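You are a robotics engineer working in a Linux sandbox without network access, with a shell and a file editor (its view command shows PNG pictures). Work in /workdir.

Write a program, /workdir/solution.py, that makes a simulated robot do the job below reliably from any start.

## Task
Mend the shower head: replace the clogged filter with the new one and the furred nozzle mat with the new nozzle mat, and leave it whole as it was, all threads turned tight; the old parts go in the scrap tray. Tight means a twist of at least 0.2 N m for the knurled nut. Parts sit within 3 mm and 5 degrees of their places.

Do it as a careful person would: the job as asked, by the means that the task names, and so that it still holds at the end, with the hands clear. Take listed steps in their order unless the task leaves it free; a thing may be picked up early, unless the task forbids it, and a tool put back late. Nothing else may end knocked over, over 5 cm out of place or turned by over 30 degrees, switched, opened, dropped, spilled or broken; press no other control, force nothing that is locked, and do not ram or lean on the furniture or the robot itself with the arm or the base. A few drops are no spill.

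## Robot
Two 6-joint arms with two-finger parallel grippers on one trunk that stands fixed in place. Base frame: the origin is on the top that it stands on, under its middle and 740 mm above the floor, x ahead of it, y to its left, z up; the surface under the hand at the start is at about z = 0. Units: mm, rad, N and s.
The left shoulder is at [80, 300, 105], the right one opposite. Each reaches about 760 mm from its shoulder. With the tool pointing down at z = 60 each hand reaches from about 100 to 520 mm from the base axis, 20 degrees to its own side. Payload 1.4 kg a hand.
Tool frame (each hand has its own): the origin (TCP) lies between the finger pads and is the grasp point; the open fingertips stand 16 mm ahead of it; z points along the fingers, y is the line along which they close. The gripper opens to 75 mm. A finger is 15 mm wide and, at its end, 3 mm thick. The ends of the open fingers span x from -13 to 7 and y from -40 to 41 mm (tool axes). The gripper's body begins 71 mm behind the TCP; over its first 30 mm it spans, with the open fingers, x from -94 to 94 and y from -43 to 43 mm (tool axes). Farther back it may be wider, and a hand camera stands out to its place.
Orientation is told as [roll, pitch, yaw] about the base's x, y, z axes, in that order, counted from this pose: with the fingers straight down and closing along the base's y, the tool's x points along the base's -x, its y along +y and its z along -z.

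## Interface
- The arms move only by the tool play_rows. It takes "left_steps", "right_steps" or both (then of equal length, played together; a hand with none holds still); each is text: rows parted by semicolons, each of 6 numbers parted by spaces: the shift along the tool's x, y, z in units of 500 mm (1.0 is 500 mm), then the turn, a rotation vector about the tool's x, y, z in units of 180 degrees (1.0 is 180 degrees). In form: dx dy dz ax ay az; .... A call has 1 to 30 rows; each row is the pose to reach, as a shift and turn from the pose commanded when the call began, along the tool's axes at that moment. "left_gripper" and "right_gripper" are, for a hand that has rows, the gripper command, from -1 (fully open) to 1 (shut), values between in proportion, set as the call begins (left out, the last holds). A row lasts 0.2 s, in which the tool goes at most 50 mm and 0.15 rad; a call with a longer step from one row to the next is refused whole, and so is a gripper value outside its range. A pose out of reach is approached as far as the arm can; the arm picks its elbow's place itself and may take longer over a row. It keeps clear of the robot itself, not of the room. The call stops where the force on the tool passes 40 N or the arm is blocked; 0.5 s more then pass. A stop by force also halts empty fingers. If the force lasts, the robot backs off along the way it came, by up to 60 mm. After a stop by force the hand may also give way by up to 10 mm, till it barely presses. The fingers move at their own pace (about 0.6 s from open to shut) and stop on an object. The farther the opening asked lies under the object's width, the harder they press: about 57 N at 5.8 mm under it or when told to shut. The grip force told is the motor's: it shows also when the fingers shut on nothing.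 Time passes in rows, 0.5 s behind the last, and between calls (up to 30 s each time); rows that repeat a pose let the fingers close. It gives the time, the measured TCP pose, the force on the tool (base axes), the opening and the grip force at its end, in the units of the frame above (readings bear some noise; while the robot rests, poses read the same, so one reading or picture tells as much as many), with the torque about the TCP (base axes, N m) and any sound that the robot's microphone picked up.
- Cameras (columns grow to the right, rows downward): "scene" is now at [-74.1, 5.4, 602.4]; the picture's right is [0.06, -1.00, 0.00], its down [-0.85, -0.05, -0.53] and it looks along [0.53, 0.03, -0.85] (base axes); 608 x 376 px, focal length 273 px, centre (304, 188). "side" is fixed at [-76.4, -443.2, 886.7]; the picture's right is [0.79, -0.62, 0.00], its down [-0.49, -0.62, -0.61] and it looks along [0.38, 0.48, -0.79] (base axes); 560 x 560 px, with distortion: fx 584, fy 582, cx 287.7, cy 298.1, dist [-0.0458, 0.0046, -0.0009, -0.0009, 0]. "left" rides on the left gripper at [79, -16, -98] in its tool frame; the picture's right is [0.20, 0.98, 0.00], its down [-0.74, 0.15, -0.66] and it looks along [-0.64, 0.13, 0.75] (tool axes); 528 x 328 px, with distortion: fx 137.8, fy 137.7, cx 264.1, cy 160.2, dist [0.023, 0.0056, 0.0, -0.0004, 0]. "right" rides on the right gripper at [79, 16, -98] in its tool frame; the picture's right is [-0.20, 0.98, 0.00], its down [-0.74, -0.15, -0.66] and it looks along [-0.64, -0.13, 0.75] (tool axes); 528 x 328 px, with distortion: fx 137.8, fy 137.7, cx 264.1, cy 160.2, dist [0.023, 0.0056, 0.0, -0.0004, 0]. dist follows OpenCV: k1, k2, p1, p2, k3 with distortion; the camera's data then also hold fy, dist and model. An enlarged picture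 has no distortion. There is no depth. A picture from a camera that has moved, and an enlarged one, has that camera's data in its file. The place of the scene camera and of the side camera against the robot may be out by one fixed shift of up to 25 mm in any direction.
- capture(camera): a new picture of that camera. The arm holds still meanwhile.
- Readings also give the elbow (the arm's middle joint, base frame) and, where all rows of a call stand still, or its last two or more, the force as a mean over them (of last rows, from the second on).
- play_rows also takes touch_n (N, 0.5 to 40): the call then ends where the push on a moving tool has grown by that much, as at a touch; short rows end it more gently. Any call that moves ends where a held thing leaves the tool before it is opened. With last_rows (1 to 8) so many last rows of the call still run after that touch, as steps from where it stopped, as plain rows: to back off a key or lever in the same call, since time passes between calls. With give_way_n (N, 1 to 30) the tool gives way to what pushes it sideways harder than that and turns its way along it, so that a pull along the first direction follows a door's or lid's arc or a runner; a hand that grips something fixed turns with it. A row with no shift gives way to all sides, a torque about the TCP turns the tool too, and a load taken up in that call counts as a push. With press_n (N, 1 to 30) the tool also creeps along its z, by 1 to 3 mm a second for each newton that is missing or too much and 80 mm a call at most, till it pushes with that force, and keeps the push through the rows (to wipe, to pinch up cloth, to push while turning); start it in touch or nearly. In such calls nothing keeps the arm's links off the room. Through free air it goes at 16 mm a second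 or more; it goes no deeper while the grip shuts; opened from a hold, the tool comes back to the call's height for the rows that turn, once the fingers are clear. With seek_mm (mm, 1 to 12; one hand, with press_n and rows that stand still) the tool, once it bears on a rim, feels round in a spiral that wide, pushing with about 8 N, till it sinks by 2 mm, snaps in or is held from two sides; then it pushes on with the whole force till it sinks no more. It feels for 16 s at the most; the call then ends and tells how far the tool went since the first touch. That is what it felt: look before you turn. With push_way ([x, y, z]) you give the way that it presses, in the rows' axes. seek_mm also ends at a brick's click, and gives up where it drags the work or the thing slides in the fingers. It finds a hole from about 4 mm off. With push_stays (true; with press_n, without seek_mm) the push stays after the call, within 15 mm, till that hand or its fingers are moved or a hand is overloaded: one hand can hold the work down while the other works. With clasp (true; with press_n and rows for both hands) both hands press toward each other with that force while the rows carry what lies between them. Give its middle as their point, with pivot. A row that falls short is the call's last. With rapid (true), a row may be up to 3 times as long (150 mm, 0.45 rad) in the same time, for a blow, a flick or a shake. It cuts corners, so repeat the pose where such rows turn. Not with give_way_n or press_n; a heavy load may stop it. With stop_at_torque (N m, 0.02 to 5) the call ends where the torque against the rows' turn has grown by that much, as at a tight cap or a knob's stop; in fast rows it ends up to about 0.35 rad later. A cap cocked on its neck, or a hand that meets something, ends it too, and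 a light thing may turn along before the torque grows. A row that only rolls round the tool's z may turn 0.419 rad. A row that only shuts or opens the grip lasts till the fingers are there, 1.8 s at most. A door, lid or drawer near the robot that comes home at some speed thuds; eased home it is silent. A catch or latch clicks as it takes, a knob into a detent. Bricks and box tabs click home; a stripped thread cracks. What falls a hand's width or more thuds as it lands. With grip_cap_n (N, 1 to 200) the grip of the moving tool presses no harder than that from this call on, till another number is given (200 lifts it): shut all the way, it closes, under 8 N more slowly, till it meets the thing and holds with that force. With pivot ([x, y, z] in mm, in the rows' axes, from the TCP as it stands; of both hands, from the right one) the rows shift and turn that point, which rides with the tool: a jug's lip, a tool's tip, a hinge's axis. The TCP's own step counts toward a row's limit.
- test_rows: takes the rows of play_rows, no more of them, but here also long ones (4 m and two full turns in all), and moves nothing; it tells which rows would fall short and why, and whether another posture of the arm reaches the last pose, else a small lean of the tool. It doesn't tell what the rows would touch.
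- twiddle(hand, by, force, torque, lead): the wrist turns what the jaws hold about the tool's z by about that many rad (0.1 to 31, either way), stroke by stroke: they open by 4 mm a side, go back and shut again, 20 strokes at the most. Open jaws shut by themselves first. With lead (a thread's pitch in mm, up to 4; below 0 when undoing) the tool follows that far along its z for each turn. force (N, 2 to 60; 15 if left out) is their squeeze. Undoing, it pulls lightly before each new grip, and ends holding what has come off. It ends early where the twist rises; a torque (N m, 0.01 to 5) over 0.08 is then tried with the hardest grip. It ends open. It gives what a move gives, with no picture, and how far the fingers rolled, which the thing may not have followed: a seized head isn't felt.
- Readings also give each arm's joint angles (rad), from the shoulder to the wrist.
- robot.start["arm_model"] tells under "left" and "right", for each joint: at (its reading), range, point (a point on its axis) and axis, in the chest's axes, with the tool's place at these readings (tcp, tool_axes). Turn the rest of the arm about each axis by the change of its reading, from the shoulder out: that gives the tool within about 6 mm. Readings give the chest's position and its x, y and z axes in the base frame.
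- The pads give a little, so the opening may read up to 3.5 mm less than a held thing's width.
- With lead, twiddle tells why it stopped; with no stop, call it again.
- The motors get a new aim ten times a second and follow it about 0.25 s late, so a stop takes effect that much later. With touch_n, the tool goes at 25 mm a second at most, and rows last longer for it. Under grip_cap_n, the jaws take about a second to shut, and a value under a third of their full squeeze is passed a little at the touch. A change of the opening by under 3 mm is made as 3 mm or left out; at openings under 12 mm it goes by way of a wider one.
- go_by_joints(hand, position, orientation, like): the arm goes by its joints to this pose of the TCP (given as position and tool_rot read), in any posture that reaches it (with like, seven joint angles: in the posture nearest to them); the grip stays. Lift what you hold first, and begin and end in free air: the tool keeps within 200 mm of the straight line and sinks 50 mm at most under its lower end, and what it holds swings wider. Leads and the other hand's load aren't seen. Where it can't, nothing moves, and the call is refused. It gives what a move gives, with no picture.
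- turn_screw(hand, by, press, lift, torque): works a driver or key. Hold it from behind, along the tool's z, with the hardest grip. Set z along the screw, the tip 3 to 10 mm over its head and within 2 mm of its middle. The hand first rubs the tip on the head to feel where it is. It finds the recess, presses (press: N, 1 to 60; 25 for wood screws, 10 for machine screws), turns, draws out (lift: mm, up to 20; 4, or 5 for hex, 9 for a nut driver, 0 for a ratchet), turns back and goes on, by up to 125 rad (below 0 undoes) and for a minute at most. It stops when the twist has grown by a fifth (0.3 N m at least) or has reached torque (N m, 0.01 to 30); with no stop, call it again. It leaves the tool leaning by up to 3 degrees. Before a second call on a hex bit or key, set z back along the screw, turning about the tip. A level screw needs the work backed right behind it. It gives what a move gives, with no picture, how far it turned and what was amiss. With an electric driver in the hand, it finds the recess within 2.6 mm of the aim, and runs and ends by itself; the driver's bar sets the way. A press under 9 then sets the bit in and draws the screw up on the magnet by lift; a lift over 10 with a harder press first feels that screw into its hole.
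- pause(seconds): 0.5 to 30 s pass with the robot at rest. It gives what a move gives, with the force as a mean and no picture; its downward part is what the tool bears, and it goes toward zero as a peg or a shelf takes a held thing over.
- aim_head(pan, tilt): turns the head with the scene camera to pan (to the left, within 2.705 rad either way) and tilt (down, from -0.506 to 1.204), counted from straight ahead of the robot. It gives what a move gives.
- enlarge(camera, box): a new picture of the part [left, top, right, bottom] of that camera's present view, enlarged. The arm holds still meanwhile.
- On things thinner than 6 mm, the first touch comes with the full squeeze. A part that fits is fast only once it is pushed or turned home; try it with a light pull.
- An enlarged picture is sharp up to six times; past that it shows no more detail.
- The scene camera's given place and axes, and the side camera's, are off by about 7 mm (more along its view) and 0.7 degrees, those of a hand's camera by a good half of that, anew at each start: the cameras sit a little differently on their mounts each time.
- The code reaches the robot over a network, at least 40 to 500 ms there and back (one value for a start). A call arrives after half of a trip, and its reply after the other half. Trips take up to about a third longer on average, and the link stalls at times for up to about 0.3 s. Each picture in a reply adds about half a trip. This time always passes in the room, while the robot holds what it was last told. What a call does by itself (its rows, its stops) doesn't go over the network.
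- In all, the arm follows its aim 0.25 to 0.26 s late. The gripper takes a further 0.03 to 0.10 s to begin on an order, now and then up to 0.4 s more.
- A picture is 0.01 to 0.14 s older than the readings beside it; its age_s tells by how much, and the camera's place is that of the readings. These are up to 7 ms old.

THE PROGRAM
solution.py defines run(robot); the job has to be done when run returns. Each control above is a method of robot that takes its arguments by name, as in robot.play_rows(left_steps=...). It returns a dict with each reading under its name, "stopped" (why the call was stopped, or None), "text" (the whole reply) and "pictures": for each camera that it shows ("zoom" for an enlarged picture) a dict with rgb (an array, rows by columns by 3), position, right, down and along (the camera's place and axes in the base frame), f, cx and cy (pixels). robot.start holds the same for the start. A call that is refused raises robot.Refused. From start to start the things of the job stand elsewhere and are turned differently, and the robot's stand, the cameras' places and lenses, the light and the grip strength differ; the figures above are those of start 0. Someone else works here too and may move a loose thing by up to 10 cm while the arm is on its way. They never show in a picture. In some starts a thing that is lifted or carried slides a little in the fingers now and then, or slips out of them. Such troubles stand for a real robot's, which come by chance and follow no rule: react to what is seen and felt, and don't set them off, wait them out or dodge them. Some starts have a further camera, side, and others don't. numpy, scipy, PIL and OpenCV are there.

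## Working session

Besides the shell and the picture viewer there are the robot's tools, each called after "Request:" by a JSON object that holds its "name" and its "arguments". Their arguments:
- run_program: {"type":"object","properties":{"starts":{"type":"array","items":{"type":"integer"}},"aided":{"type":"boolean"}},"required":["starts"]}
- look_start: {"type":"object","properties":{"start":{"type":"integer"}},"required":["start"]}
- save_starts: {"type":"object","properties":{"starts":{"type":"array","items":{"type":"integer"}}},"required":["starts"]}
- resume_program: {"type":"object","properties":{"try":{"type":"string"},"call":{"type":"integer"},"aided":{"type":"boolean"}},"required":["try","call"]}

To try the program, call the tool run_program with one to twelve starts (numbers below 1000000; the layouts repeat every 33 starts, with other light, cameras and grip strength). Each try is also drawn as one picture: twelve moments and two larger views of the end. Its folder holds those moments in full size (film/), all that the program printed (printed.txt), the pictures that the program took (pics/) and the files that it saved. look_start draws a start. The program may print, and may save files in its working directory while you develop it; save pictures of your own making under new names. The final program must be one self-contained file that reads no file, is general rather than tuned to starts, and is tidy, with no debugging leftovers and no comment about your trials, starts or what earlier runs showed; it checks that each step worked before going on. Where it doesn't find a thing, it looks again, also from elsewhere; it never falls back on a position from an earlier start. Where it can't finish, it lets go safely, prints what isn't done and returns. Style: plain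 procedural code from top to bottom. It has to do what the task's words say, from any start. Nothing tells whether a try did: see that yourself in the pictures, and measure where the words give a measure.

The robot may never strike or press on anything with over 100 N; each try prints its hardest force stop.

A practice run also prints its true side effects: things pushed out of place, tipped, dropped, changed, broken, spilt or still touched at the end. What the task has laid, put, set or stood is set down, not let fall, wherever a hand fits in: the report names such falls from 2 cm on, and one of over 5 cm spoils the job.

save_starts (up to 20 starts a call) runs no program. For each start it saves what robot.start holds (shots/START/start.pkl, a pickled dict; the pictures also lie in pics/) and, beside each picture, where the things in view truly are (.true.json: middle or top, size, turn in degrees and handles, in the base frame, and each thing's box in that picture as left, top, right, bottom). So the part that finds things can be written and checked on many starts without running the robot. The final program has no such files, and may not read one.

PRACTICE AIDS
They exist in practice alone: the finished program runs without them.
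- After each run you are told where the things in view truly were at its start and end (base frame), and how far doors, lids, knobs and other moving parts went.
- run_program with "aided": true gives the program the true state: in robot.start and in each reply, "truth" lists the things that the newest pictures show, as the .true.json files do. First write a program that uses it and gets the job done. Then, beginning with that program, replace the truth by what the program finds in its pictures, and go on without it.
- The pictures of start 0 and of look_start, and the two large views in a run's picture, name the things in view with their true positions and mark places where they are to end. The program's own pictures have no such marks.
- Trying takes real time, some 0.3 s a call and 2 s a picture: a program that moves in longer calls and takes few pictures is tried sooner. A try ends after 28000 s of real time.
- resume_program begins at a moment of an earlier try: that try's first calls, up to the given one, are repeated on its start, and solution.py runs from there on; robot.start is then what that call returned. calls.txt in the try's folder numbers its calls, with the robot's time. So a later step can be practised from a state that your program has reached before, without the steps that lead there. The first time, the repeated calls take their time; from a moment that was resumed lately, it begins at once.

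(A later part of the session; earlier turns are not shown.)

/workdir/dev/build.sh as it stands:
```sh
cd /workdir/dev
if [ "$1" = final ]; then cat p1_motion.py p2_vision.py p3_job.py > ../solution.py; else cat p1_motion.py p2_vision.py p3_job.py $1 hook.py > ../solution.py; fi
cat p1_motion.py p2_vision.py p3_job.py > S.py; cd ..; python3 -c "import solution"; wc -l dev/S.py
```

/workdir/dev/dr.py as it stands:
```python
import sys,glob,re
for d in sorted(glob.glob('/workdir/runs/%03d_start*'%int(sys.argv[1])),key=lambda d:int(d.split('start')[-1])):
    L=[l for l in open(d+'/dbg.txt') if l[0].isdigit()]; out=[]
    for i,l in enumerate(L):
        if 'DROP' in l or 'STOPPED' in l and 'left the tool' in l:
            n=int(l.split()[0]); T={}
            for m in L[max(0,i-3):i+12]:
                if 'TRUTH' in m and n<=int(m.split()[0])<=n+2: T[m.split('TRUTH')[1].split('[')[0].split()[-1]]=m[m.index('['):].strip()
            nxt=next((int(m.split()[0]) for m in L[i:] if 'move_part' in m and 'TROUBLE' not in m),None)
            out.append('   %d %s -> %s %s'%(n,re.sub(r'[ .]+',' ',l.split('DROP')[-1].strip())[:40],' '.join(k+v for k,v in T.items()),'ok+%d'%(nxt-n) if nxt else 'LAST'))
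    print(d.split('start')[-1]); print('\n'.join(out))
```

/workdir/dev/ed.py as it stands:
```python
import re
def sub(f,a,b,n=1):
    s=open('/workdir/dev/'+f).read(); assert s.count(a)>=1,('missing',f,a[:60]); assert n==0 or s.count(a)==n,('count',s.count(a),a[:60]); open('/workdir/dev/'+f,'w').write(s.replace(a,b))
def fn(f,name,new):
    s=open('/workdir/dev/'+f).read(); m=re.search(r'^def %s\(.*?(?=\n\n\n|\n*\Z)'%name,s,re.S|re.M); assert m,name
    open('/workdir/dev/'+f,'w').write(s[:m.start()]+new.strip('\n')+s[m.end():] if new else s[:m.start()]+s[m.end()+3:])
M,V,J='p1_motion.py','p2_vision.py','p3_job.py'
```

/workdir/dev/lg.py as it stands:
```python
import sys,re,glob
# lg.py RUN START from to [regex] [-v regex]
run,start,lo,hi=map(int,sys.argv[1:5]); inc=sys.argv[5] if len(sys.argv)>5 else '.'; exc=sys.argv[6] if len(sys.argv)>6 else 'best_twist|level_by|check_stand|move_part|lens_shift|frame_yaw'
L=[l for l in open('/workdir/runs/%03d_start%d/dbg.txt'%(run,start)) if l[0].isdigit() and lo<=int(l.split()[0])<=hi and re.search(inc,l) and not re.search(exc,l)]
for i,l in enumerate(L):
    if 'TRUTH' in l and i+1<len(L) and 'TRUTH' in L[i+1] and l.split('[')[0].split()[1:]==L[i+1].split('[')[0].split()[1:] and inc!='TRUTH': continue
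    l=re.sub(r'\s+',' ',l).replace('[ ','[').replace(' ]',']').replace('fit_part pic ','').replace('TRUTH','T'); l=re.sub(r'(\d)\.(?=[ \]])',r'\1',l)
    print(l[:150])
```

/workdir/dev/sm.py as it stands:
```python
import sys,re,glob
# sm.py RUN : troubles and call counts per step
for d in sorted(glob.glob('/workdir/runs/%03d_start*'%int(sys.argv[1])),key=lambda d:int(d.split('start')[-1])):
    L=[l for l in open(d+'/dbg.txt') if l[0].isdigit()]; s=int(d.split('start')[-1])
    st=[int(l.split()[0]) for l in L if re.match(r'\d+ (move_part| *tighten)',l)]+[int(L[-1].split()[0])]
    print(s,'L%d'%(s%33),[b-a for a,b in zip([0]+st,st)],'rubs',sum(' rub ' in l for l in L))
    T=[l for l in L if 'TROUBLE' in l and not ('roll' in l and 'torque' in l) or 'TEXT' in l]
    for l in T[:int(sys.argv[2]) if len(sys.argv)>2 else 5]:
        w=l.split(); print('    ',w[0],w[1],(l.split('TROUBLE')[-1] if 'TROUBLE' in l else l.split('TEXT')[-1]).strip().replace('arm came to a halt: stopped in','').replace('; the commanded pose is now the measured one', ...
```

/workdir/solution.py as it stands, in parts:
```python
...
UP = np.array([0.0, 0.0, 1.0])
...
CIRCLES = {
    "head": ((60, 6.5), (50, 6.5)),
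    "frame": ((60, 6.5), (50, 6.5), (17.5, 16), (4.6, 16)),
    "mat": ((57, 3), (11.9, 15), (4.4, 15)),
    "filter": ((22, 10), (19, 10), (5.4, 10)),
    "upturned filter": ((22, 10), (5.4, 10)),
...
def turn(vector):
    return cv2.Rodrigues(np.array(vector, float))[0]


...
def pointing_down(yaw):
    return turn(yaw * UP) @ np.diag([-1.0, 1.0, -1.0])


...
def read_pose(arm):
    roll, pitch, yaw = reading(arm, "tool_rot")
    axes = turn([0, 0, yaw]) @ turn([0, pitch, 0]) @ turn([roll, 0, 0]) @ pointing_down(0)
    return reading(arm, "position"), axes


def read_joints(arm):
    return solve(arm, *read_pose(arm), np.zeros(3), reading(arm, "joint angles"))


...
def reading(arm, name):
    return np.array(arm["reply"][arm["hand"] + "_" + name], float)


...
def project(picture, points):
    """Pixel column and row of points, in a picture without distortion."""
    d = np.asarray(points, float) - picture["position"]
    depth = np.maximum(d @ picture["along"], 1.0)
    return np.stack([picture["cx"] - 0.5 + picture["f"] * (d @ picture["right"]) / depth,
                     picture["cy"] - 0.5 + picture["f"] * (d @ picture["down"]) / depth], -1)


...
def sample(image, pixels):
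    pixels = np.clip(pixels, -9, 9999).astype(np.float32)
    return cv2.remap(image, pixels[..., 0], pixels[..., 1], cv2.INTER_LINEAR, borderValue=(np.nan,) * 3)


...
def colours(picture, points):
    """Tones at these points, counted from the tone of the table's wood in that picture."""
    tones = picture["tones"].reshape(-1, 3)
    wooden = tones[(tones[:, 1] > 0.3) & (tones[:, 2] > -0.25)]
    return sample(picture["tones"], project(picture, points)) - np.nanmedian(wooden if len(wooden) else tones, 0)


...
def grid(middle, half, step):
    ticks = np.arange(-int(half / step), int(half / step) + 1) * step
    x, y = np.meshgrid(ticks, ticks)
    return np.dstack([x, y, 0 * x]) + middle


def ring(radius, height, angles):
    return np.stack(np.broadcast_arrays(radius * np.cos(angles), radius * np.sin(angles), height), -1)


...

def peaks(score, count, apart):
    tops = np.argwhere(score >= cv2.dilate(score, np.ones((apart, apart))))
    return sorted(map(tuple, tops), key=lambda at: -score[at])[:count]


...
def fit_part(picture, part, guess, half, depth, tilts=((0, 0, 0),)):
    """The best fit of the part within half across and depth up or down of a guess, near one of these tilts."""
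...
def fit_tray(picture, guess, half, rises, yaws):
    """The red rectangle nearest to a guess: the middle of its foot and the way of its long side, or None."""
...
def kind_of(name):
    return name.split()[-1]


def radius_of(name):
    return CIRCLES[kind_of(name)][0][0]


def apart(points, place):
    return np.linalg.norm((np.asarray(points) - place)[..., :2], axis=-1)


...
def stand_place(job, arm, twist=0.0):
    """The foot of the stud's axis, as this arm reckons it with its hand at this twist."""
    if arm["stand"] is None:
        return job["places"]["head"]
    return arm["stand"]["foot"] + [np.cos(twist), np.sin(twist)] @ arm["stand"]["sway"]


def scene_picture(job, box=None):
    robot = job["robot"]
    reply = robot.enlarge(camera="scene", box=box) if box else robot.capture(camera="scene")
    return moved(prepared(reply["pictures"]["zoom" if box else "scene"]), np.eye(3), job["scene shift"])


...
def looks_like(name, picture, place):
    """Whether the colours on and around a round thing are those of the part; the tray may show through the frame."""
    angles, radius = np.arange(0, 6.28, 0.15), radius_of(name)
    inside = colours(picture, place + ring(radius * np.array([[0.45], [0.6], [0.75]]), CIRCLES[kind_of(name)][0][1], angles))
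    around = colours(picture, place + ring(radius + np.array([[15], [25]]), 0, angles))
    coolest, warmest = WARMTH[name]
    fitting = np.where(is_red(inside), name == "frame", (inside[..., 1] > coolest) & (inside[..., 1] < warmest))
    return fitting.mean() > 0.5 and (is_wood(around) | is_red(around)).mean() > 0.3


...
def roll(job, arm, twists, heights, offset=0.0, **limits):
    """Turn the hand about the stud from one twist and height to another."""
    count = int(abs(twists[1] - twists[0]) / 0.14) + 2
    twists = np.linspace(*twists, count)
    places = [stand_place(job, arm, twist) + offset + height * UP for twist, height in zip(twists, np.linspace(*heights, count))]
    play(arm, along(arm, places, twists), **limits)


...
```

```bash
cd /workdir/dev; python3 sm.py 41 2>&1 | cut -c1-200 | head -40; python3 dr.py 41 | grep -v '^[0-9]*$' | cut -c1-200 | head; python3 lg.py 41 148 495 580 'roll|TRUTH.*nut|STOPPED|comes_off' | cut -c1-130 | tail -42
```

```text
124 L25 [32, 121, 40, 34, 31, 84, 99, 40, 34, 73] rubs 4
125 L26 [32, 111, 34, 36, 31, 68, 44, 39, 34, 69] rubs 4
126 L27 [46, 114, 32, 41, 33, 92, 48, 39, 28, 66] rubs 4
127 L28 [39, 112, 33, 35, 32, 43, 84, 38, 35, 66] rubs 1
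128 L29 [32, 115, 38, 37, 33, 82, 45, 42, 37, 70] rubs 2
129 L30 [32, 113, 37, 34, 33, 85, 79, 39, 33, 66] rubs 2
130 L31 [32, 112, 37, 36, 32, 83, 48, 38, 32, 67] rubs 2
131 L32 [32, 114, 38, 32, 33, 95, 82, 37, 36, 70] rubs 1
     262 pick_up the new filter is not where it was thought to be
132 L0 [39, 113, 35, 35, 34, 46, 80, 46, 32, 68] rubs 3
148 L16 [32, 114, 40, 33, 33, 46, 82, 55, 61, 73] rubs 3
159 L27 [39, 115, 33, 41, 33, 77, 45, 39, 40, 66] rubs 1
160 L28 [32, 120, 36, 32, 32, 45, 80, 36, 34, 69] rubs 1
503 roll R (-1.49 1.50) (105.05 105.40) -> at[285.2 -66.9 107.4] F[3 2 0] Tz-0.06 o49.6 g0 
506 T knurled nut [289, -63, 111, -17, 0] 
506 roll R (1.50 -1.50) (105.40 104.81) -> at[288.8 -66.6 106.6] F[4 4 2] Tz0.05 o25.4 g54 
508 roll R (-1.49 1.50) (104.91 104.81) -> at[285.1 -67.9 106.7] F[-3 -3 -3] Tz-0.01 o50.4 g0 
511 T knurled nut [289, -63, 111, 170, 0] 
511 roll R (1.50 -1.50) (104.81 104.21) -> at[287.7 -65.7 106.4] F[-2 -0 1] Tz-0.01 o25.4 g54 
513 roll R (-1.50 1.50) (104.69 104.21) -> at[285.9 -67.8 106.4] F[-3 -4 -2] Tz-0.06 o49.6 g0 
516 T knurled nut [289, -63, 110, -2, 0] 
516 roll R (1.50 -1.50) (104.21 103.61) -> at[288.9 -66.5 106.5] F[4 3 2] Tz0.07 o25.8 g54 
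518 roll R (-1.50 1.50) (104.01 103.61) -> at[287.1 -66.9 105.5] F[2 2 2] Tz-0.02 o49.8 g0 
521 T knurled nut [289, -63, 109, -174, 0] 
521 roll R (1.50 -1.50) (103.61 103.02) -> at[288 -66.5 105.7] F[5 3 2] Tz0.07 o25.8 g54 
523 roll R (-1.49 1.50) (103.82 103.02) -> at[286.5 -66.2 104.7] F[-2 -2 -1] Tz-0.02 o50.0 g0 
526 T knurled nut [289, -63, 109, 15, 0] 
526 roll R (1.50 -1.50) (103.02 102.42) -> at[288.9 -67.3 104.8] F[3 3 4] Tz0.12 o25.8 g54 
528 roll R (-1.49 1.50) (102.92 102.42) -> at[286.2 -66.7 104.5] F[1 1 0] Tz-0.02 o49.8 g0 
532 T knurled nut [289, -63, 108, -156, 0] 
532 roll R (1.50 -1.50) (102.42 101.82) -> at[289.4 -67.3 103.6] F[2 2 1] Tz0.08 o25.4 g54 
533 T knurled nut [289, -63, 108, -157, 0] 
534 roll R (-1.49 1.50) (101.04 101.82) -> at[284.6 -65.6 103.5] F[3 4 2] Tz-0.06 o50.4 g0 
537 T knurled nut [289, -63, 108, 31, 0] 
537 roll R (1.50 -1.50) (101.82 101.23) -> at[289.1 -67.2 103.1] F[0 -0 1] Tz0.08 o25.4 g54 
539 roll R (-1.49 1.50) (101.71 101.23) -> at[285 -66.7 102.9] F[-1 -1 -2] Tz-0.05 o50.4 g0 
542 T knurled nut [289, -63, 107, -140, 0] 
542 roll R (1.50 -1.50) (101.23 100.63) -> at[288.6 -66.7 101.9] F[4 4 2] Tz0.05 o25.6 g54 
544 roll R (-1.49 1.50) (100.14 100.63) -> at[285.7 -66.4 102] F[0 0 0] Tz-0.02 o49.6 g0 
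547 T knurled nut [289, -63, 106, 47, 0] 
547 roll R (1.50 -1.50) (100.63 100.03) -> at[288.3 -66.8 102.3] F[-3 -2 1] Tz0.07 o25.8 g54 
549 roll R (-1.49 1.50) (100.33 100.03) -> at[285.2 -66.2 102] F[3 3 1] Tz-0.03 o50.0 g0 
552 T knurled nut [289, -63, 106, -123, 0] 
552 roll R (1.50 -1.50) (100.03 99.50) -> at[289.4 -67.1 101.3] F[3 3 3] Tz0.00 o25.8 g54 
553 T knurled nut [289, -63, 106, -124, 0] 
554 roll R (-1.49 1.50) (98.73 99.50) -> at[285 -66.7 101.1] F[2 2 1] Tz-0.03 o50.0 g0 
557 T knurled nut [289, -63, 105, 65, 0] 
557 roll R (1.50 -1.50) (99.50 99.50) -> at[289.1 -67.1 100.9] F[3 2 3] Tz0.05 o25.6 g54 
559 roll R (-1.49 1.50) (99.23 99.50) -> at[285.2 -66.1 101.6] F[-0 -2 -1] Tz0.05 o49.6 g0 
563 T knurled nut [289, -63, 105, -53, 0] 
563 STOPPED stopped in row 19 (right hand): the torque grew by the amount asked; the commanded pose is now the measured one 
563 roll R (1.50 -1.50) (99.50 99.50) TROUBLE the right arm came to a halt: stopped in row 19 (right hand): the torque grew by the
565 roll R (-0.59 1.50) (99.90 99.50) -> at[287.4 -66.8 99.8] F[2 3 0] Tz-0.04 o49.8 g0 
569 STOPPED stopped in row 3 (right hand): the torque grew by the amount asked; the commanded pose is now the measured one 
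569 roll R (1.50 -1.50) (99.50 99.50) TROUBLE the right arm came to a halt: stopped in row 3 (right hand): the torque grew by the 
```

```bash
cd /workdir/dev; sh build.sh final; cp S.py S_run041.py; python3 - <<'E'
import ast,re
s=open('/workdir/solution.py').read(); t=ast.parse(s)
names=[n.name for n in t.body if isinstance(n,(ast.FunctionDef,ast.ClassDef))]
for n in t.body:
    if isinstance(n,ast.Assign):
        names+=[x.id for tt in n.targets for x in ast.walk(tt) if isinstance(x,ast.Name)]
loads={x.id for x in ast.walk(t) if isinstance(x,ast.Name) and isinstance(x.ctx,ast.Load)}
print('unused',[n for n in names if n not in loads]); print('dups',[n for n in set(names) if names.count(n)>1])
import builtins
for f in t.body:
    if isinstance(f,ast.FunctionDef):
        st={x.id for x in ast.walk(f) if isinstance(x,ast.Name) and isinstance(x.ctx,ast.Store)}|{a.arg for a in ast.walk(f) if isinstance(a,ast.arg)}|{x.name for x in ast.walk(f) if isinstance(x,(ast.FunctionDef,ast.ExceptHandler)) and x is not f and x.name}
        ld={x.id for x in ast.walk(f) if isinstance(x,ast.Name) and isinstance(x.ctx,ast.Load)}
        u=st-ld-{'_'}
        if u: print(f.name,'unused local',u)
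        und=ld-st-set(names)-set(dir(builtins))-{'np','cv2','re','least_squares','fftconvolve'}
        if und: print(f.name,'undefined',und)
        sh=st&set(names)
        if sh: print(f.name,'shadows',sh)
print(max(map(len,s.split('\n'))), sum(len(l)>120 for l in s.split('\n')))
print(re.findall(r'.*(?:open\(|truth|debug|pickle|print\().*',s))
E
```

```text
1540 dev/S.py
unused ['run']
dups []
read_pose shadows {'roll'}
peaks shadows {'apart'}
131 13
['        print("The %s hand is not back in its place: %s." % (arm["hand"], trouble))', '        print("The shower head is mended.")', '        print("Not done: %s, because %s." % (", ".join(step[0] for step in steps), trouble))']
```

```bash
cd /workdir/dev; awk 'length>120 {print FILENAME": "FNR": "$0}' p1_motion.py p2_vision.py p3_job.py
```

```text
p1_motion.py: 31: ASKEW = [(tilt * np.cos(way), tilt * np.sin(way), 0) for tilt in np.arange(0.2, 1.1, 0.2) for way in np.arange(0, 6.2, 0.2 / tilt)]
p1_motion.py: 216:             arm["aim"], arm["joints"] = read_pose(arm) if reply["stopped"] else batch[int(short[1]) - 1], read_joints(arm)
p2_vision.py: 93:         flat = cv2.GaussianBlur(sample(picture["tones"], project(picture, grid(middle + height * UP, wide, step))), (0, 0), 1)
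p2_vision.py: 208:     score = sum(np.roll(row, side * round(2.0 / radius / angles[1])) for row, radius in zip(edges, radii) for side in (-1, 1))
p3_job.py: 113:         wrist_motor = joint_points[5] + 68 * arm["side"] * joint_axes[5] + 30 * axes[:, 2] + np.outer([-30, 30], joint_axes[4])
p3_job.py: 119:         score -= sum(4 + 25 * np.exp(-6 * (twist - failed) ** 2) for hand, failed in job["failed grips"] if hand == arm["hand"])
p3_job.py: 182:     count = int(max(apart(start, place) / 18, np.linalg.norm([*swing, twist - start_twist]) / 0.12, (height - start[2]) / 15)) + 2
p3_job.py: 237:         yield scene_picture(job, [int(v) for v in np.array([left, top, left + 0.5, top + 0.5]) * [columns, rows, columns, rows]])
p3_job.py: 260:     inside = colours(picture, place + ring(radius * np.array([[0.45], [0.6], [0.75]]), CIRCLES[kind_of(name)][0][1], angles))
p3_job.py: 312:     """Fit a part in a new picture of the hand's camera, passing over the old one for the new and the new for the old."""
p3_job.py: 349:     seen = fit_tray(picture, before["place"] * [1, 1, 0], 260, np.arange(-16, 17, 4), before["yaw"] + np.linspace(-0.6, 0.6, 25))
p3_job.py: 390:     fit = max((fit_part(picture, kind, foot + level * UP, 4, 0) for kind, level in levels), key=lambda fit: fit["share"])
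p3_job.py: 735:     places = [stand_place(job, arm, twist) + offset + height * UP for twist, height in zip(twists, np.linspace(*heights, count))]
```

```bash
cd /workdir/dev; cat > e16.py <<'E'
from ed import *
sub(M,'''ASKEW = [(tilt * np.cos(way), tilt * np.sin(way), 0) for tilt''','''ASKEW = [(tilt * np.cos(way), tilt * np.sin(way), 0)
         for tilt''')
sub(M,'''            arm["aim"], arm["joints"] = read_pose(arm) if reply["stopped"] else batch[int(short[1]) - 1], read_joints(arm)
''','''            arm["aim"] = read_pose(arm) if reply["stopped"] else batch[int(short[1]) - 1]
            arm["joints"] = read_joints(arm)
''')
sub(M,'''    roll, pitch, yaw = reading(arm, "tool_rot")
    axes = turn([0, 0, yaw]) @ turn([0, pitch, 0]) @ turn([roll, 0, 0]) @ pointing_down(0)''','''    about_x, about_y, about_z = reading(arm, "tool_rot")
    axes = turn([0, 0, about_z]) @ turn([0, about_y, 0]) @ turn([about_x, 0, 0]) @ pointing_down(0)''')
sub(V,'''        flat = cv2.GaussianBlur(sample(picture["tones"], project(picture, grid(middle + height * UP, wide, step))), (0, 0), 1)
''','''        pixels = project(picture, grid(middle + height * UP, wide, step))
        flat = cv2.GaussianBlur(sample(picture["tones"], pixels), (0, 0), 1)
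''')
sub(V,'''angles[1])) for row, radius in zip(edges, radii) for side in (-1, 1))''','''angles[1]))
                for row, radius in zip(edges, radii) for side in (-1, 1))''')
sub(V,'''def peaks(score, count, apart):
    tops = np.argwhere(score >= cv2.dilate(score, np.ones((apart, apart))))''','''def peaks(score, count, window):
    tops = np.argwhere(score >= cv2.dilate(score, np.ones((window, window))))''')
sub(J,'''        wrist_motor = joint_points[5] + 68 * arm["side"] * joint_axes[5] + 30 * axes[:, 2] + np.outer([-30, 30], joint_axes[4])
        points = np.r_[tcp + np.r_[sight, outline] @ axes.T, wrist_motor][None]''','''        wrist_motor = joint_points[5] + 68 * arm["side"] * joint_axes[5] + 30 * axes[:, 2]
        points = np.r_[tcp + np.r_[sight, outline] @ axes.T, wrist_motor + np.outer([-30, 30], joint_axes[4])][None]''')
sub(J,'''** 2) for hand, failed in job["failed grips"] if hand == arm["hand"])''','''** 2)
                     for hand, failed in job["failed grips"] if hand == arm["hand"])''')
sub(J,'''    count = int(max(apart(start, place) / 18, np.linalg.norm([*swing, twist - start_twist]) / 0.12, (height - start[2]) / 15)) + 2
''','''    whole_turn = np.linalg.norm([*swing, twist - start_twist])
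    count = int(max(apart(start, place) / 18, whole_turn / 0.12, (height - start[2]) / 15)) + 2
''')
sub(J,'''        yield scene_picture(job, [int(v) for v in np.array([left, top, left + 0.5, top + 0.5]) * [columns, rows, columns, rows]])
''','''        box = np.array([left, top, left + 0.5, top + 0.5]) * [columns, rows, columns, rows]
        yield scene_picture(job, [int(v) for v in box])
''')
sub(J,'''    angles, radius = np.arange(0, 6.28, 0.15), radius_of(name)
    inside = colours(picture, place + ring(radius * np.array([[0.45], [0.6], [0.75]]), CIRCLES[kind_of(name)][0][1], angles))''','''    angles, (radius, height) = np.arange(0, 6.28, 0.15), CIRCLES[kind_of(name)][0]
    inside = colours(picture, place + ring(radius * np.array([[0.45], [0.6], [0.75]]), height, angles))''')
sub(J,'''"""Fit a part in a new picture of the hand's camera, passing over the old one for the new and the new for the old."""''','''"""Fit a part in a new picture of the hand's camera; old and new ones are told apart by their colour."""''')
sub(J,'''    seen = fit_tray(picture, before["place"] * [1, 1, 0], 260, np.arange(-16, 17, 4), before["yaw"] + np.linspace(-0.6, 0.6, 25))
''','''    yaws = before["yaw"] + np.linspace(-0.6, 0.6, 25)
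    seen = fit_tray(picture, before["place"] * [1, 1, 0], 260, np.arange(-16, 17, 4), yaws)
''')
sub(J,'''    fit = max((fit_part(picture, kind, foot + level * UP, 4, 0) for kind, level in levels), key=lambda fit: fit["share"])
''','''    fits = [fit_part(picture, kind, foot + level * UP, 4, 0) for kind, level in levels]
    fit = max(fits, key=lambda fit: fit["share"])
''')
sub(J,'''    twists = np.linspace(*twists, count)
    places = [stand_place(job, arm, twist) + offset + height * UP for twist, height in zip(twists, np.linspace(*heights, count))]''','''    twists, heights = np.linspace(*twists, count), np.linspace(*heights, count)
    places = [stand_place(job, arm, twist) + offset + height * UP for twist, height in zip(twists, heights)]''')
E
python3 e16.py && sh build.sh final && awk 'length>120' ../solution.py | wc -l; diff S_run041.py ../solution.py | grep -c '^[<>]'; tail -5 ../solution.py
```

```text
1549 dev/S.py
0
49
        print("The shower head is mended.")
    except (Trouble, robot.Refused) as trouble:
        print("Not done: %s, because %s." % (", ".join(step[0] for step in steps), trouble))
    for arm in sorted(job["arms"], key=lambda arm: arm["parked"]):
        withdraw(job, arm)
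```

Request:
{"name": "run_program", "arguments": {"starts": [1001,2047,3113,4159,5231,6323,7417,8501,9613,10729,11831,12953]}}

```text
start 1001: the program ran to its end; ended at 1300 s after 603 calls; force stops 0; side effects: none; picture: runs/042_start1001/film.png
truly, at the start (base frame, mm): new filter middle [210.0, -159.0, 5.0], turned -133.0 degrees; new nozzle mat middle [187.0, -6.0, 8.0], turned -41.0 degrees; face frame middle [356.0, -222.0, 89.0], turned -47.0 degrees; knurled nut middle [356.0, -222.0, 105.0], turned -47.0 degrees; furred nozzle mat middle [356.0, -222.0, 85.0], turned -47.0 degrees; scrap tray top [496.0, -408.0, 4.0], turned -69.0 degrees; scrap tray middle [496.0, -408.0, 13.0], turned -69.0 degrees; shower head leaflet middle [612.0, -133.0, 133.0], turned -35.0 degrees
truly, at the end (base frame, mm): new filter middle [357.0, -222.0, 73.0], turned 137.0 degrees; new nozzle mat middle [356.0, -221.0, 85.0], turned -102.0 degrees; face frame middle [356.0, -222.0, 89.0], turned -47.0 degrees; knurled nut middle [356.0, -222.0, 105.0], turned -25.0 degrees; clogged filter middle [480.0, -350.0, 9.0], turned -75.0 degrees; furred nozzle mat middle [508.0, -432.0, 12.0], turned -110.0 degrees; scrap tray top [496.0, -408.0, 4.0], turned -69.0 degrees; scrap tray middle [496.0, -408.0, 13.0], turned -69.0 degrees; shower head leaflet middle [612.0, -133.0, 133.0], turned -35.0 degrees
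The shower head is mended.

start 2047: the program ran to its end; ended at 1152 s after 558 calls; force stops 0; side effects: none; picture: runs/042_start2047/film.png
truly, at the start (base frame, mm): new filter middle [152.0, 23.0, 5.0], turned -28.0 degrees; new nozzle mat middle [190.0, 147.0, 8.0], turned -169.0 degrees; face frame middle [293.0, -29.0, 89.0], turned -93.0 degrees; knurled nut middle [293.0, -29.0, 105.0], turned -93.0 degrees; furred nozzle mat middle [293.0, -29.0, 85.0], turned -93.0 degrees; scrap tray top [238.0, -202.0, 4.0], turned -117.0 degrees; shower head leaflet middle [534.0, -134.0, 133.0], turned -84.0 degrees; scrap tray middle [238.0, -202.0, 13.0], turned -117.0 degrees
truly, at the end (base frame, mm): new filter middle [293.0, -29.0, 73.0], turned -96.0 degrees; new nozzle mat middle [294.0, -29.0, 85.0], turned 86.0 degrees; face frame middle [294.0, -29.0, 89.0], turned -93.0 degrees; knurled nut middle [293.0, -29.0, 105.0], turned -29.0 degrees; clogged filter middle [266.0, -147.0, 9.0], turned -142.0 degrees; furred nozzle mat middle [227.0, -225.0, 12.0], turned -116.0 degrees; scrap tray top [238.0, -202.0, 4.0], turned -117.0 degrees; scrap tray middle [238.0, -202.0, 13.0], turned -117.0 degrees; shower head leaflet middle [534.0, -134.0, 133.0], turned -84.0 degrees
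The shower head is mended.

start 3113: the program ran to its end; ended at 1174 s after 483 calls; force stops 0; side effects: none; picture: runs/042_start3113/film.png
truly, at the start (base frame, mm): new filter middle [210.0, -159.0, 5.0], turned -133.0 degrees; new nozzle mat middle [187.0, -6.0, 8.0], turned -41.0 degrees; face frame middle [356.0, -222.0, 89.0], turned -47.0 degrees; knurled nut middle [356.0, -222.0, 105.0], turned -47.0 degrees; furred nozzle mat middle [356.0, -222.0, 85.0], turned -47.0 degrees; scrap tray top [496.0, -408.0, 4.0], turned -69.0 degrees; scrap tray middle [496.0, -408.0, 13.0], turned -69.0 degrees; shower head leaflet middle [612.0, -133.0, 133.0], turned -35.0 degrees
truly, at the end (base frame, mm): new filter middle [357.0, -222.0, 73.0], turned 137.0 degrees; new nozzle mat middle [356.0, -221.0, 85.0], turned -109.0 degrees; face frame middle [356.0, -221.0, 89.0], turned -48.0 degrees; knurled nut middle [356.0, -222.0, 105.0], turned 70.0 degrees; clogged filter middle [474.0, -348.0, 9.0], turned -76.0 degrees; furred nozzle mat middle [506.0, -430.0, 12.0], turned -101.0 degrees; scrap tray top [496.0, -408.0, 4.0], turned -69.0 degrees; scrap tray middle [496.0, -408.0, 13.0], turned -69.0 degrees; shower head leaflet middle [612.0, -133.0, 133.0], turned -35.0 degrees
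The shower head is mended.

start 4159: the program ran to its end; ended at 1160 s after 539 calls; force stops 0; side effects: none; picture: runs/042_start4159/film.png
truly, at the start (base frame, mm): new filter middle [152.0, 23.0, 5.0], turned -28.0 degrees; new nozzle mat middle [190.0, 147.0, 8.0], turned -169.0 degrees; face frame middle [293.0, -29.0, 89.0], turned -93.0 degrees; knurled nut middle [293.0, -29.0, 105.0], turned -93.0 degrees; furred nozzle mat middle [293.0, -29.0, 85.0], turned -93.0 degrees; scrap tray top [238.0, -202.0, 4.0], turned -117.0 degrees; shower head leaflet middle [534.0, -134.0, 133.0], turned -84.0 degrees; scrap tray middle [238.0, -202.0, 13.0], turned -117.0 degrees
truly, at the end (base frame, mm): new filter middle [294.0, -29.0, 73.0], turned -155.0 degrees; new nozzle mat middle [293.0, -29.0, 85.0], turned 147.0 degrees; face frame middle [293.0, -29.0, 89.0], turned -93.0 degrees; knurled nut middle [293.0, -29.0, 105.0], turned -12.0 degrees; clogged filter middle [267.0, -147.0, 9.0], turned -4.0 degrees; furred nozzle mat middle [225.0, -222.0, 12.0], turned -116.0 degrees; scrap tray top [238.0, -202.0, 4.0], turned -117.0 degrees; scrap tray middle [238.0, -202.0, 13.0], turned -117.0 degrees; shower head leaflet middle [534.0, -134.0, 133.0], turned -84.0 degrees
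The shower head is mended.

start 5231: the program ran to its end; ended at 1205 s after 544 calls; force stops 0; side effects: none; picture: runs/042_start5231/film.png
truly, at the start (base frame, mm): new filter middle [189.0, -124.0, 5.0], turned 142.0 degrees; new nozzle mat middle [170.0, 49.0, 8.0], turned -108.0 degrees; face frame middle [301.0, -123.0, 89.0], turned -43.0 degrees; knurled nut middle [301.0, -123.0, 105.0], turned -43.0 degrees; furred nozzle mat middle [301.0, -123.0, 85.0], turned -43.0 degrees; scrap tray top [466.0, -351.0, 4.0], turned -23.0 degrees; scrap tray middle [466.0, -351.0, 13.0], turned -23.0 degrees; shower head leaflet middle [589.0, 4.0, 133.0], turned -55.0 degrees
truly, at the end (base frame, mm): new filter middle [302.0, -123.0, 73.0], turned -28.0 degrees; new nozzle mat middle [301.0, -123.0, 85.0], turned -162.0 degrees; face frame middle [301.0, -124.0, 89.0], turned -42.0 degrees; knurled nut middle [301.0, -123.0, 105.0], turned 48.0 degrees; clogged filter middle [408.0, -325.0, 9.0], turned -42.0 degrees; furred nozzle mat middle [483.0, -361.0, 12.0], turned -87.0 degrees; scrap tray top [466.0, -351.0, 4.0], turned -23.0 degrees; scrap tray middle [466.0, -351.0, 13.0], turned -23.0 degrees
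The shower head is mended.

start 6323: the program ran to its end; ended at 1237 s after 571 calls; force stops 0; side effects: none; picture: runs/042_start6323/film.png
truly, at the start (base frame, mm): new filter middle [268.0, -110.0, 5.0], turned -115.0 degrees; new nozzle mat middle [310.0, 172.0, 8.0], turned -24.0 degrees; face frame middle [202.0, -52.0, 89.0], turned -96.0 degrees; knurled nut middle [202.0, -52.0, 105.0], turned -96.0 degrees; furred nozzle mat middle [202.0, -52.0, 85.0], turned -96.0 degrees; scrap tray top [245.0, -288.0, 4.0], turned -115.0 degrees; scrap tray middle [245.0, -288.0, 13.0], turned -115.0 degrees; shower head leaflet middle [540.0, -61.0, 133.0], turned -102.0 degrees
truly, at the end (base frame, mm): new filter middle [203.0, -53.0, 73.0], turned -77.0 degrees; new nozzle mat middle [202.0, -53.0, 85.0], turned -96.0 degrees; face frame middle [202.0, -53.0, 89.0], turned -96.0 degrees; knurled nut middle [202.0, -52.0, 105.0], turned -15.0 degrees; clogged filter middle [272.0, -231.0, 9.0], turned -179.0 degrees; furred nozzle mat middle [234.0, -311.0, 12.0], turned -157.0 degrees; scrap tray top [245.0, -288.0, 4.0], turned -115.0 degrees; scrap tray middle [245.0, -288.0, 13.0], turned -115.0 degrees; shower head leaflet middle [540.0, -61.0, 133.0], turned -102.0 degrees
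The shower head is mended.

start 7417: the program ran to its end; ended at 1425 s after 614 calls; force stops 0; side effects: none; picture: runs/042_start7417/film.png
truly, at the start (base frame, mm): new filter middle [181.0, -35.0, 5.0], turned -82.0 degrees; new nozzle mat middle [286.0, 146.0, 8.0], turned -24.0 degrees; face frame middle [298.0, -70.0, 89.0], turned -91.0 degrees; knurled nut middle [298.0, -70.0, 105.0], turned -91.0 degrees; furred nozzle mat middle [298.0, -70.0, 85.0], turned -91.0 degrees; scrap tray top [302.0, -292.0, 4.0], turned -102.0 degrees; scrap tray middle [302.0, -292.0, 13.0], turned -102.0 degrees; shower head leaflet middle [573.0, 30.0, 133.0], turned -92.0 degrees
truly, at the end (base frame, mm): new filter middle [298.0, -69.0, 73.0], turned -82.0 degrees; new nozzle mat middle [299.0, -70.0, 85.0], turned -151.0 degrees; face frame middle [298.0, -70.0, 89.0], turned -91.0 degrees; knurled nut middle [298.0, -70.0, 105.0], turned 98.0 degrees; clogged filter middle [308.0, -232.0, 9.0], turned -162.0 degrees; furred nozzle mat middle [294.0, -318.0, 12.0], turned -140.0 degrees; scrap tray top [302.0, -292.0, 4.0], turned -102.0 degrees; scrap tray middle [302.0, -292.0, 13.0], turned -102.0 degrees; shower head leaflet middle [573.0, 30.0, 133.0], turned -92.0 degrees
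The shower head is mended.

start 8501: the program ran to its end; ended at 1021 s after 525 calls; force stops 0; side effects: none; picture: runs/042_start8501/film.png
truly, at the start (base frame, mm): new filter middle [268.0, -110.0, 5.0], turned -115.0 degrees; new nozzle mat middle [310.0, 172.0, 8.0], turned -24.0 degrees; face frame middle [202.0, -52.0, 89.0], turned -96.0 degrees; knurled nut middle [202.0, -52.0, 105.0], turned -96.0 degrees; furred nozzle mat middle [202.0, -52.0, 85.0], turned -96.0 degrees; scrap tray top [245.0, -288.0, 4.0], turned -115.0 degrees; scrap tray middle [245.0, -288.0, 13.0], turned -115.0 degrees; shower head leaflet middle [540.0, -61.0, 133.0], turned -102.0 degrees
truly, at the end (base frame, mm): new filter middle [202.0, -53.0, 73.0], turned -59.0 degrees; new nozzle mat middle [202.0, -53.0, 85.0], turned -156.0 degrees; face frame middle [203.0, -53.0, 89.0], turned -96.0 degrees; knurled nut middle [202.0, -52.0, 105.0], turned 102.0 degrees; clogged filter middle [268.0, -233.0, 9.0], turned -177.0 degrees; furred nozzle mat middle [234.0, -311.0, 12.0], turned -157.0 degrees; scrap tray top [245.0, -288.0, 4.0], turned -115.0 degrees; scrap tray middle [245.0, -288.0, 13.0], turned -115.0 degrees; shower head leaflet middle [540.0, -61.0, 133.0], turned -102.0 degrees
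The shower head is mended.

start 9613: the program ran to its end; ended at 1329 s after 644 calls; force stops 0; side effects: none; picture: runs/042_start9613/film.png
truly, at the start (base frame, mm): new filter middle [100.0, -22.0, 5.0], turned 53.0 degrees; new nozzle mat middle [159.0, 171.0, 8.0], turned 5.0 degrees; face frame middle [272.0, -69.0, 89.0], turned -86.0 degrees; knurled nut middle [272.0, -69.0, 105.0], turned -86.0 degrees; furred nozzle mat middle [272.0, -69.0, 85.0], turned -86.0 degrees; scrap tray top [271.0, -295.0, 4.0], turned -106.0 degrees; scrap tray middle [271.0, -295.0, 13.0], turned -106.0 degrees; shower head leaflet middle [542.0, -32.0, 133.0], turned -101.0 degrees
truly, at the end (base frame, mm): new filter middle [271.0, -69.0, 73.0], turned 8.0 degrees; new nozzle mat middle [271.0, -69.0, 85.0], turned -87.0 degrees; face frame middle [271.0, -69.0, 89.0], turned -87.0 degrees; knurled nut middle [272.0, -69.0, 105.0], turned 92.0 degrees; clogged filter middle [287.0, -234.0, 9.0], turned -155.0 degrees; furred nozzle mat middle [261.0, -315.0, 12.0], turned -135.0 degrees; scrap tray top [271.0, -295.0, 4.0], turned -106.0 degrees; scrap tray middle [271.0, -295.0, 13.0], turned -106.0 degrees; shower head leaflet middle [542.0, -32.0, 133.0], turned -101.0 degrees
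The shower head is mended.

start 10729: the program ran to its end; ended at 971 s after 490 calls; force stops 0; side effects: none; picture: runs/042_start10729/film.png
truly, at the start (base frame, mm): new filter middle [151.0, 172.0, 5.0], turned 106.0 degrees; new nozzle mat middle [290.0, 336.0, 8.0], turned 125.0 degrees; face frame middle [278.0, 64.0, 89.0], turned -94.0 degrees; knurled nut middle [278.0, 64.0, 105.0], turned -94.0 degrees; furred nozzle mat middle [278.0, 64.0, 85.0], turned -94.0 degrees; scrap tray top [242.0, -193.0, 4.0], turned -104.0 degrees; scrap tray middle [242.0, -193.0, 13.0], turned -104.0 degrees; shower head leaflet middle [598.0, 94.0, 133.0], turned -100.0 degrees
truly, at the end (base frame, mm): new filter middle [278.0, 64.0, 73.0], turned 126.0 degrees; new nozzle mat middle [278.0, 64.0, 86.0], turned 87.0 degrees; face frame middle [278.0, 64.0, 89.0], turned -93.0 degrees; knurled nut middle [278.0, 64.0, 105.0], turned -39.0 degrees; clogged filter middle [254.0, -129.0, 9.0], turned -132.0 degrees; furred nozzle mat middle [238.0, -219.0, 12.0], turned -121.0 degrees; scrap tray top [242.0, -193.0, 4.0], turned -104.0 degrees; scrap tray middle [242.0, -193.0, 13.0], turned -104.0 degrees; shower head leaflet middle [598.0, 94.0, 133.0], turned -100.0 degrees
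The shower head is mended.

start 11831: the program ran to its end; ended at 983 s after 495 calls; force stops 0; side effects: none; picture: runs/042_start11831/film.png
truly, at the start (base frame, mm): new filter middle [189.0, -124.0, 5.0], turned 142.0 degrees; new nozzle mat middle [170.0, 49.0, 8.0], turned -108.0 degrees; face frame middle [301.0, -123.0, 89.0], turned -43.0 degrees; knurled nut middle [301.0, -123.0, 105.0], turned -43.0 degrees; furred nozzle mat middle [301.0, -123.0, 85.0], turned -43.0 degrees; scrap tray top [466.0, -351.0, 4.0], turned -23.0 degrees; scrap tray middle [466.0, -351.0, 13.0], turned -23.0 degrees; shower head leaflet middle [589.0, 4.0, 133.0], turned -55.0 degrees
truly, at the end (base frame, mm): new filter middle [301.0, -124.0, 73.0], turned -28.0 degrees; new nozzle mat middle [301.0, -123.0, 85.0], turned -163.0 degrees; face frame middle [301.0, -123.0, 89.0], turned -43.0 degrees; knurled nut middle [301.0, -123.0, 105.0], turned 74.0 degrees; clogged filter middle [408.0, -325.0, 9.0], turned -44.0 degrees; furred nozzle mat middle [489.0, -359.0, 12.0], turned -89.0 degrees; scrap tray top [465.0, -351.0, 4.0], turned -23.0 degrees; scrap tray middle [465.0, -351.0, 13.0], turned -23.0 degrees
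The shower head is mended.

start 12953: the program ran to its end; ended at 983 s after 501 calls; force stops 0; side effects: none; picture: runs/042_start12953/film.png
truly, at the start (base frame, mm): new filter middle [189.0, -124.0, 5.0], turned 142.0 degrees; new nozzle mat middle [170.0, 49.0, 8.0], turned -108.0 degrees; face frame middle [301.0, -123.0, 89.0], turned -43.0 degrees; knurled nut middle [301.0, -123.0, 105.0], turned -43.0 degrees; furred nozzle mat middle [301.0, -123.0, 85.0], turned -43.0 degrees; scrap tray top [466.0, -351.0, 4.0], turned -23.0 degrees; scrap tray middle [466.0, -351.0, 13.0], turned -23.0 degrees; shower head leaflet middle [589.0, 4.0, 133.0], turned -55.0 degrees
truly, at the end (base frame, mm): new filter middle [301.0, -124.0, 73.0], turned -38.0 degrees; new nozzle mat middle [301.0, -124.0, 85.0], turned -163.0 degrees; face frame middle [301.0, -124.0, 89.0], turned -44.0 degrees; knurled nut middle [301.0, -123.0, 105.0], turned 9.0 degrees; clogged filter middle [406.0, -325.0, 9.0], turned -46.0 degrees; furred nozzle mat middle [487.0, -358.0, 12.0], turned -86.0 degrees; scrap tray top [466.0, -351.0, 4.0], turned -23.0 degrees; scrap tray middle [466.0, -351.0, 13.0], turned -23.0 degrees
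The shower head is mended.
```

```bash
cd /workdir/runs; ls 042_start1001; head -3 042_start1001/calls.txt | cut -c1-200; for d in 042_*; do echo $d $(grep -ciE "stopped|thud" $d/calls.txt); done; grep -iE "stopped|thud" 042_start1001/calls.txt | cut -c1-250 | head
```

```text
calls.txt
film
film.png
pics
printed.txt
solution.py
1 0.9 s play_rows
2 3.0 s play_rows
3 3.9 s play_rows
042_start1001 0
042_start10729 0
042_start11831 0
042_start12953 0
042_start2047 0
042_start3113 0
042_start4159 0
042_start5231 0
042_start6323 0
042_start7417 0
042_start8501 0
042_start9613 0
```

View /workdir/runs/042_start1001/film.png

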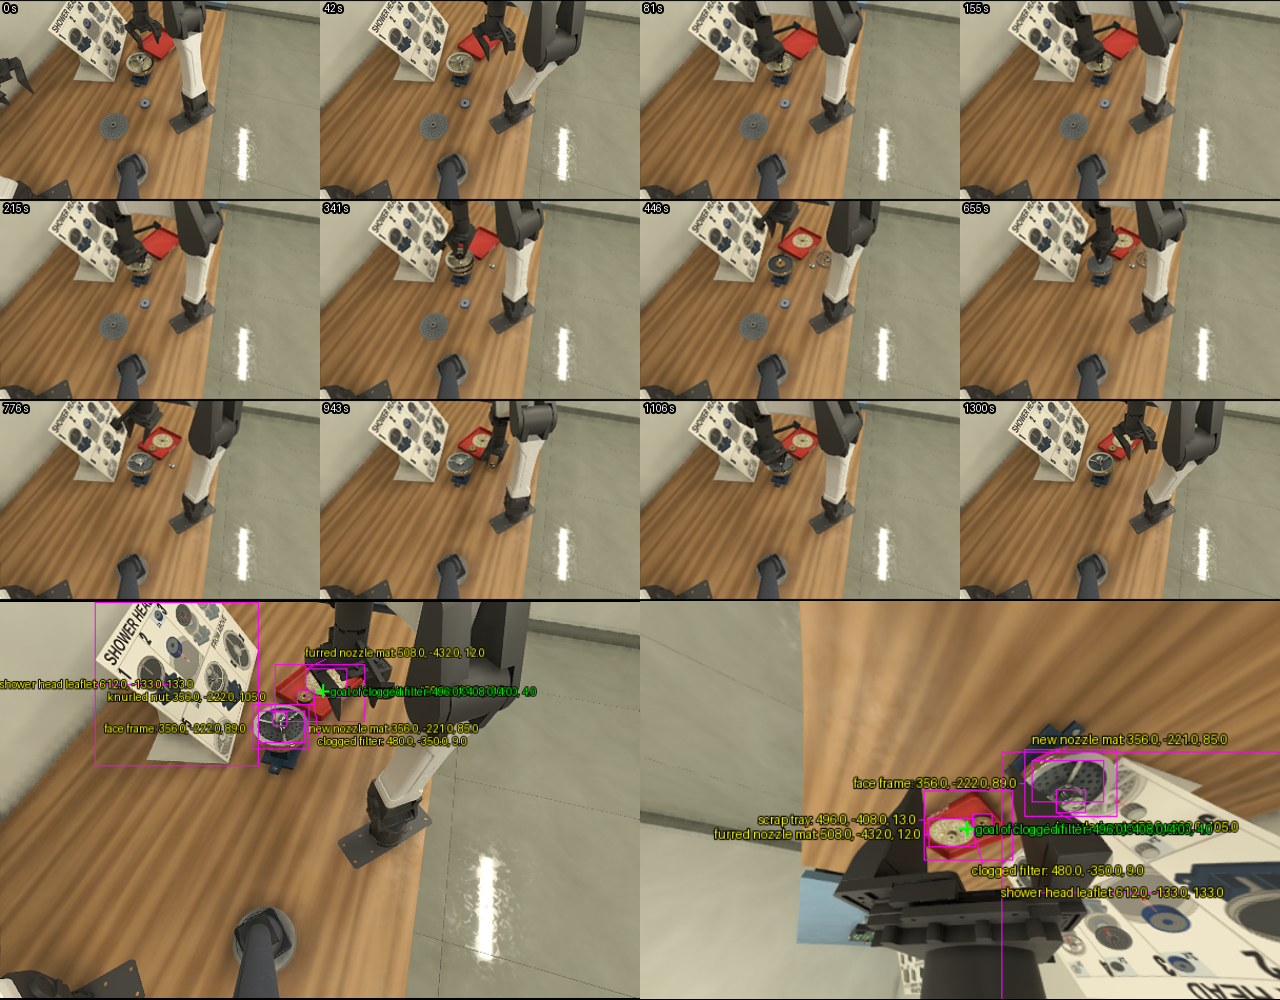

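```bash
cd /workdir/dev; sh build.sh
```

```text
1549 dev/S.py
```

Request:
{"name": "run_program", "arguments": {"starts": [1001,9613], "aided": true}}

```text
start 1001: the program ran to its end; ended at 1142 s after 526 calls; force stops 0; side effects: none; picture: runs/043_start1001/film.png
truly, at the start (base frame, mm): new filter middle [210.0, -159.0, 5.0], turned -133.0 degrees; new nozzle mat middle [187.0, -6.0, 8.0], turned -41.0 degrees; face frame middle [356.0, -222.0, 89.0], turned -47.0 degrees; knurled nut middle [356.0, -222.0, 105.0], turned -47.0 degrees; furred nozzle mat middle [356.0, -222.0, 85.0], turned -47.0 degrees; scrap tray top [496.0, -408.0, 4.0], turned -69.0 degrees; scrap tray middle [496.0, -408.0, 13.0], turned -69.0 degrees; shower head leaflet middle [612.0, -133.0, 133.0], turned -35.0 degrees
truly, at the end (base frame, mm): new filter middle [357.0, -222.0, 73.0], turned 139.0 degrees; new nozzle mat middle [357.0, -222.0, 85.0], turned -107.0 degrees; face frame middle [357.0, -221.0, 89.0], turned -46.0 degrees; knurled nut middle [356.0, -222.0, 105.0], turned 69.0 degrees; clogged filter middle [477.0, -347.0, 9.0], turned -77.0 degrees; furred nozzle mat middle [503.0, -434.0, 12.0], turned -111.0 degrees; scrap tray top [496.0, -408.0, 4.0], turned -69.0 degrees; scrap tray middle [496.0, -408.0, 13.0], turned -69.0 degrees; shower head leaflet middle [612.0, -133.0, 133.0], turned -35.0 degrees
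The shower head is mended.

start 9613: the program ran to its end; ended at 1196 s after 598 calls; force stops 0; side effects: none; picture: runs/043_start9613/film.png
truly, at the start (base frame, mm): new filter middle [100.0, -22.0, 5.0], turned 53.0 degrees; new nozzle mat middle [159.0, 171.0, 8.0], turned 5.0 degrees; face frame middle [272.0, -69.0, 89.0], turned -86.0 degrees; knurled nut middle [272.0, -69.0, 105.0], turned -86.0 degrees; furred nozzle mat middle [272.0, -69.0, 85.0], turned -86.0 degrees; scrap tray top [271.0, -295.0, 4.0], turned -106.0 degrees; scrap tray middle [271.0, -295.0, 13.0], turned -106.0 degrees; shower head leaflet middle [542.0, -32.0, 133.0], turned -101.0 degrees
truly, at the end (base frame, mm): new filter middle [271.0, -69.0, 73.0], turned 8.0 degrees; new nozzle mat middle [272.0, -68.0, 85.0], turned -87.0 degrees; face frame middle [272.0, -69.0, 89.0], turned -86.0 degrees; knurled nut middle [272.0, -69.0, 105.0], turned 49.0 degrees; clogged filter middle [287.0, -230.0, 9.0], turned -154.0 degrees; furred nozzle mat middle [263.0, -316.0, 12.0], turned -135.0 degrees; scrap tray top [271.0, -295.0, 4.0], turned -106.0 degrees; scrap tray middle [271.0, -295.0, 13.0], turned -106.0 degrees; shower head leaflet middle [542.0, -32.0, 133.0], turned -101.0 degrees
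The shower head is mended.
```

```bash
cd /workdir/runs/042_start1001; ls pics | grep png | tr '\n' ' '; echo; grep -v play_rows calls.txt | awk '{printf "%s(%d)%s ", $1,$2,substr($4,1,3)}' | cut -c1-3000
```

```text
000_left.png 000_right.png 000_scene.png 000_side.png 006_zoom.png 008_zoom.png 010_zoom.png 017_zoom.png 020_zoom.png 022_zoom.png 024_scene.png 026_zoom.png 029_zoom.png 031_zoom.png 034_zoom.png 037_scene.png 038_scene.png 042_zoom.png 157_scene.png 160_zoom.png 177_zoom.png 198_scene.png 201_zoom.png 218_zoom.png 229_zoom.png 232_zoom.png 235_zoom.png 236_zoom.png 251_zoom.png 255_zoom.png 266_zoom.png 269_zoom.png 270_zoom.png 287_zoom.png 291_zoom.png 293_zoom.png 304_zoom.png 306_zoom.png 329_zoom.png 334_zoom.png 339_zoom.png 341_zoom.png 350_zoom.png 353_zoom.png 378_zoom.png 383_zoom.png 387_zoom.png 389_zoom.png 399_zoom.png 401_zoom.png 417_zoom.png 422_zoom.png 425_zoom.png 429_zoom.png 430_zoom.png 433_zoom.png 443_zoom.png 444_scene.png 448_zoom.png 464_zoom.png 466_zoom.png 476_zoom.png 479_zoom.png 496_zoom.png 502_zoom.png 507_zoom.png 511_zoom.png 513_zoom.png 523_zoom.png 
5(5)enl 7(7)enl 9(8)enl 15(15)enl 17(16)enl 19(18)enl 21(19)cap 23(23)enl 25(26)enl 27(29)enl 29(35)enl 31(41)cap 32(42)cap 35(49)enl 128(289)cap 129(290)tes 131(295)enl 146(322)enl 165(361)cap 166(362)tes 168(368)enl 184(396)enl 192(411)tes 194(417)enl 195(418)tes 197(420)enl 198(421)tes 200(423)enl 201(424)enl 215(441)enl 218(449)enl 226(466)tes 228(472)enl 229(472)tes 231(475)enl 232(475)enl 248(497)enl 249(498)tes 252(507)enl 254(509)enl 264(527)enl 266(534)enl 288(569)enl 293(579)enl 294(581)tes 297(589)enl 299(593)enl 308(608)enl 311(616)enl 334(658)enl 339(668)enl 340(669)tes 343(677)enl 345(680)enl 354(696)enl 356(703)enl 371(736)enl 376(746)enl 379(752)enl 380(753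)tes 383(757)enl 384(775)enl 386(778)enl 396(803)enl 397(804)cap 398(804)tes 401(813)enl 414(831)tes 417(835)enl 419(838)enl 428(853)enl 431(868)enl 447(904)enl 453(911)enl 458(921)enl 459(922)tes 462(928)enl 464(931)enl 473(946)enl 
```

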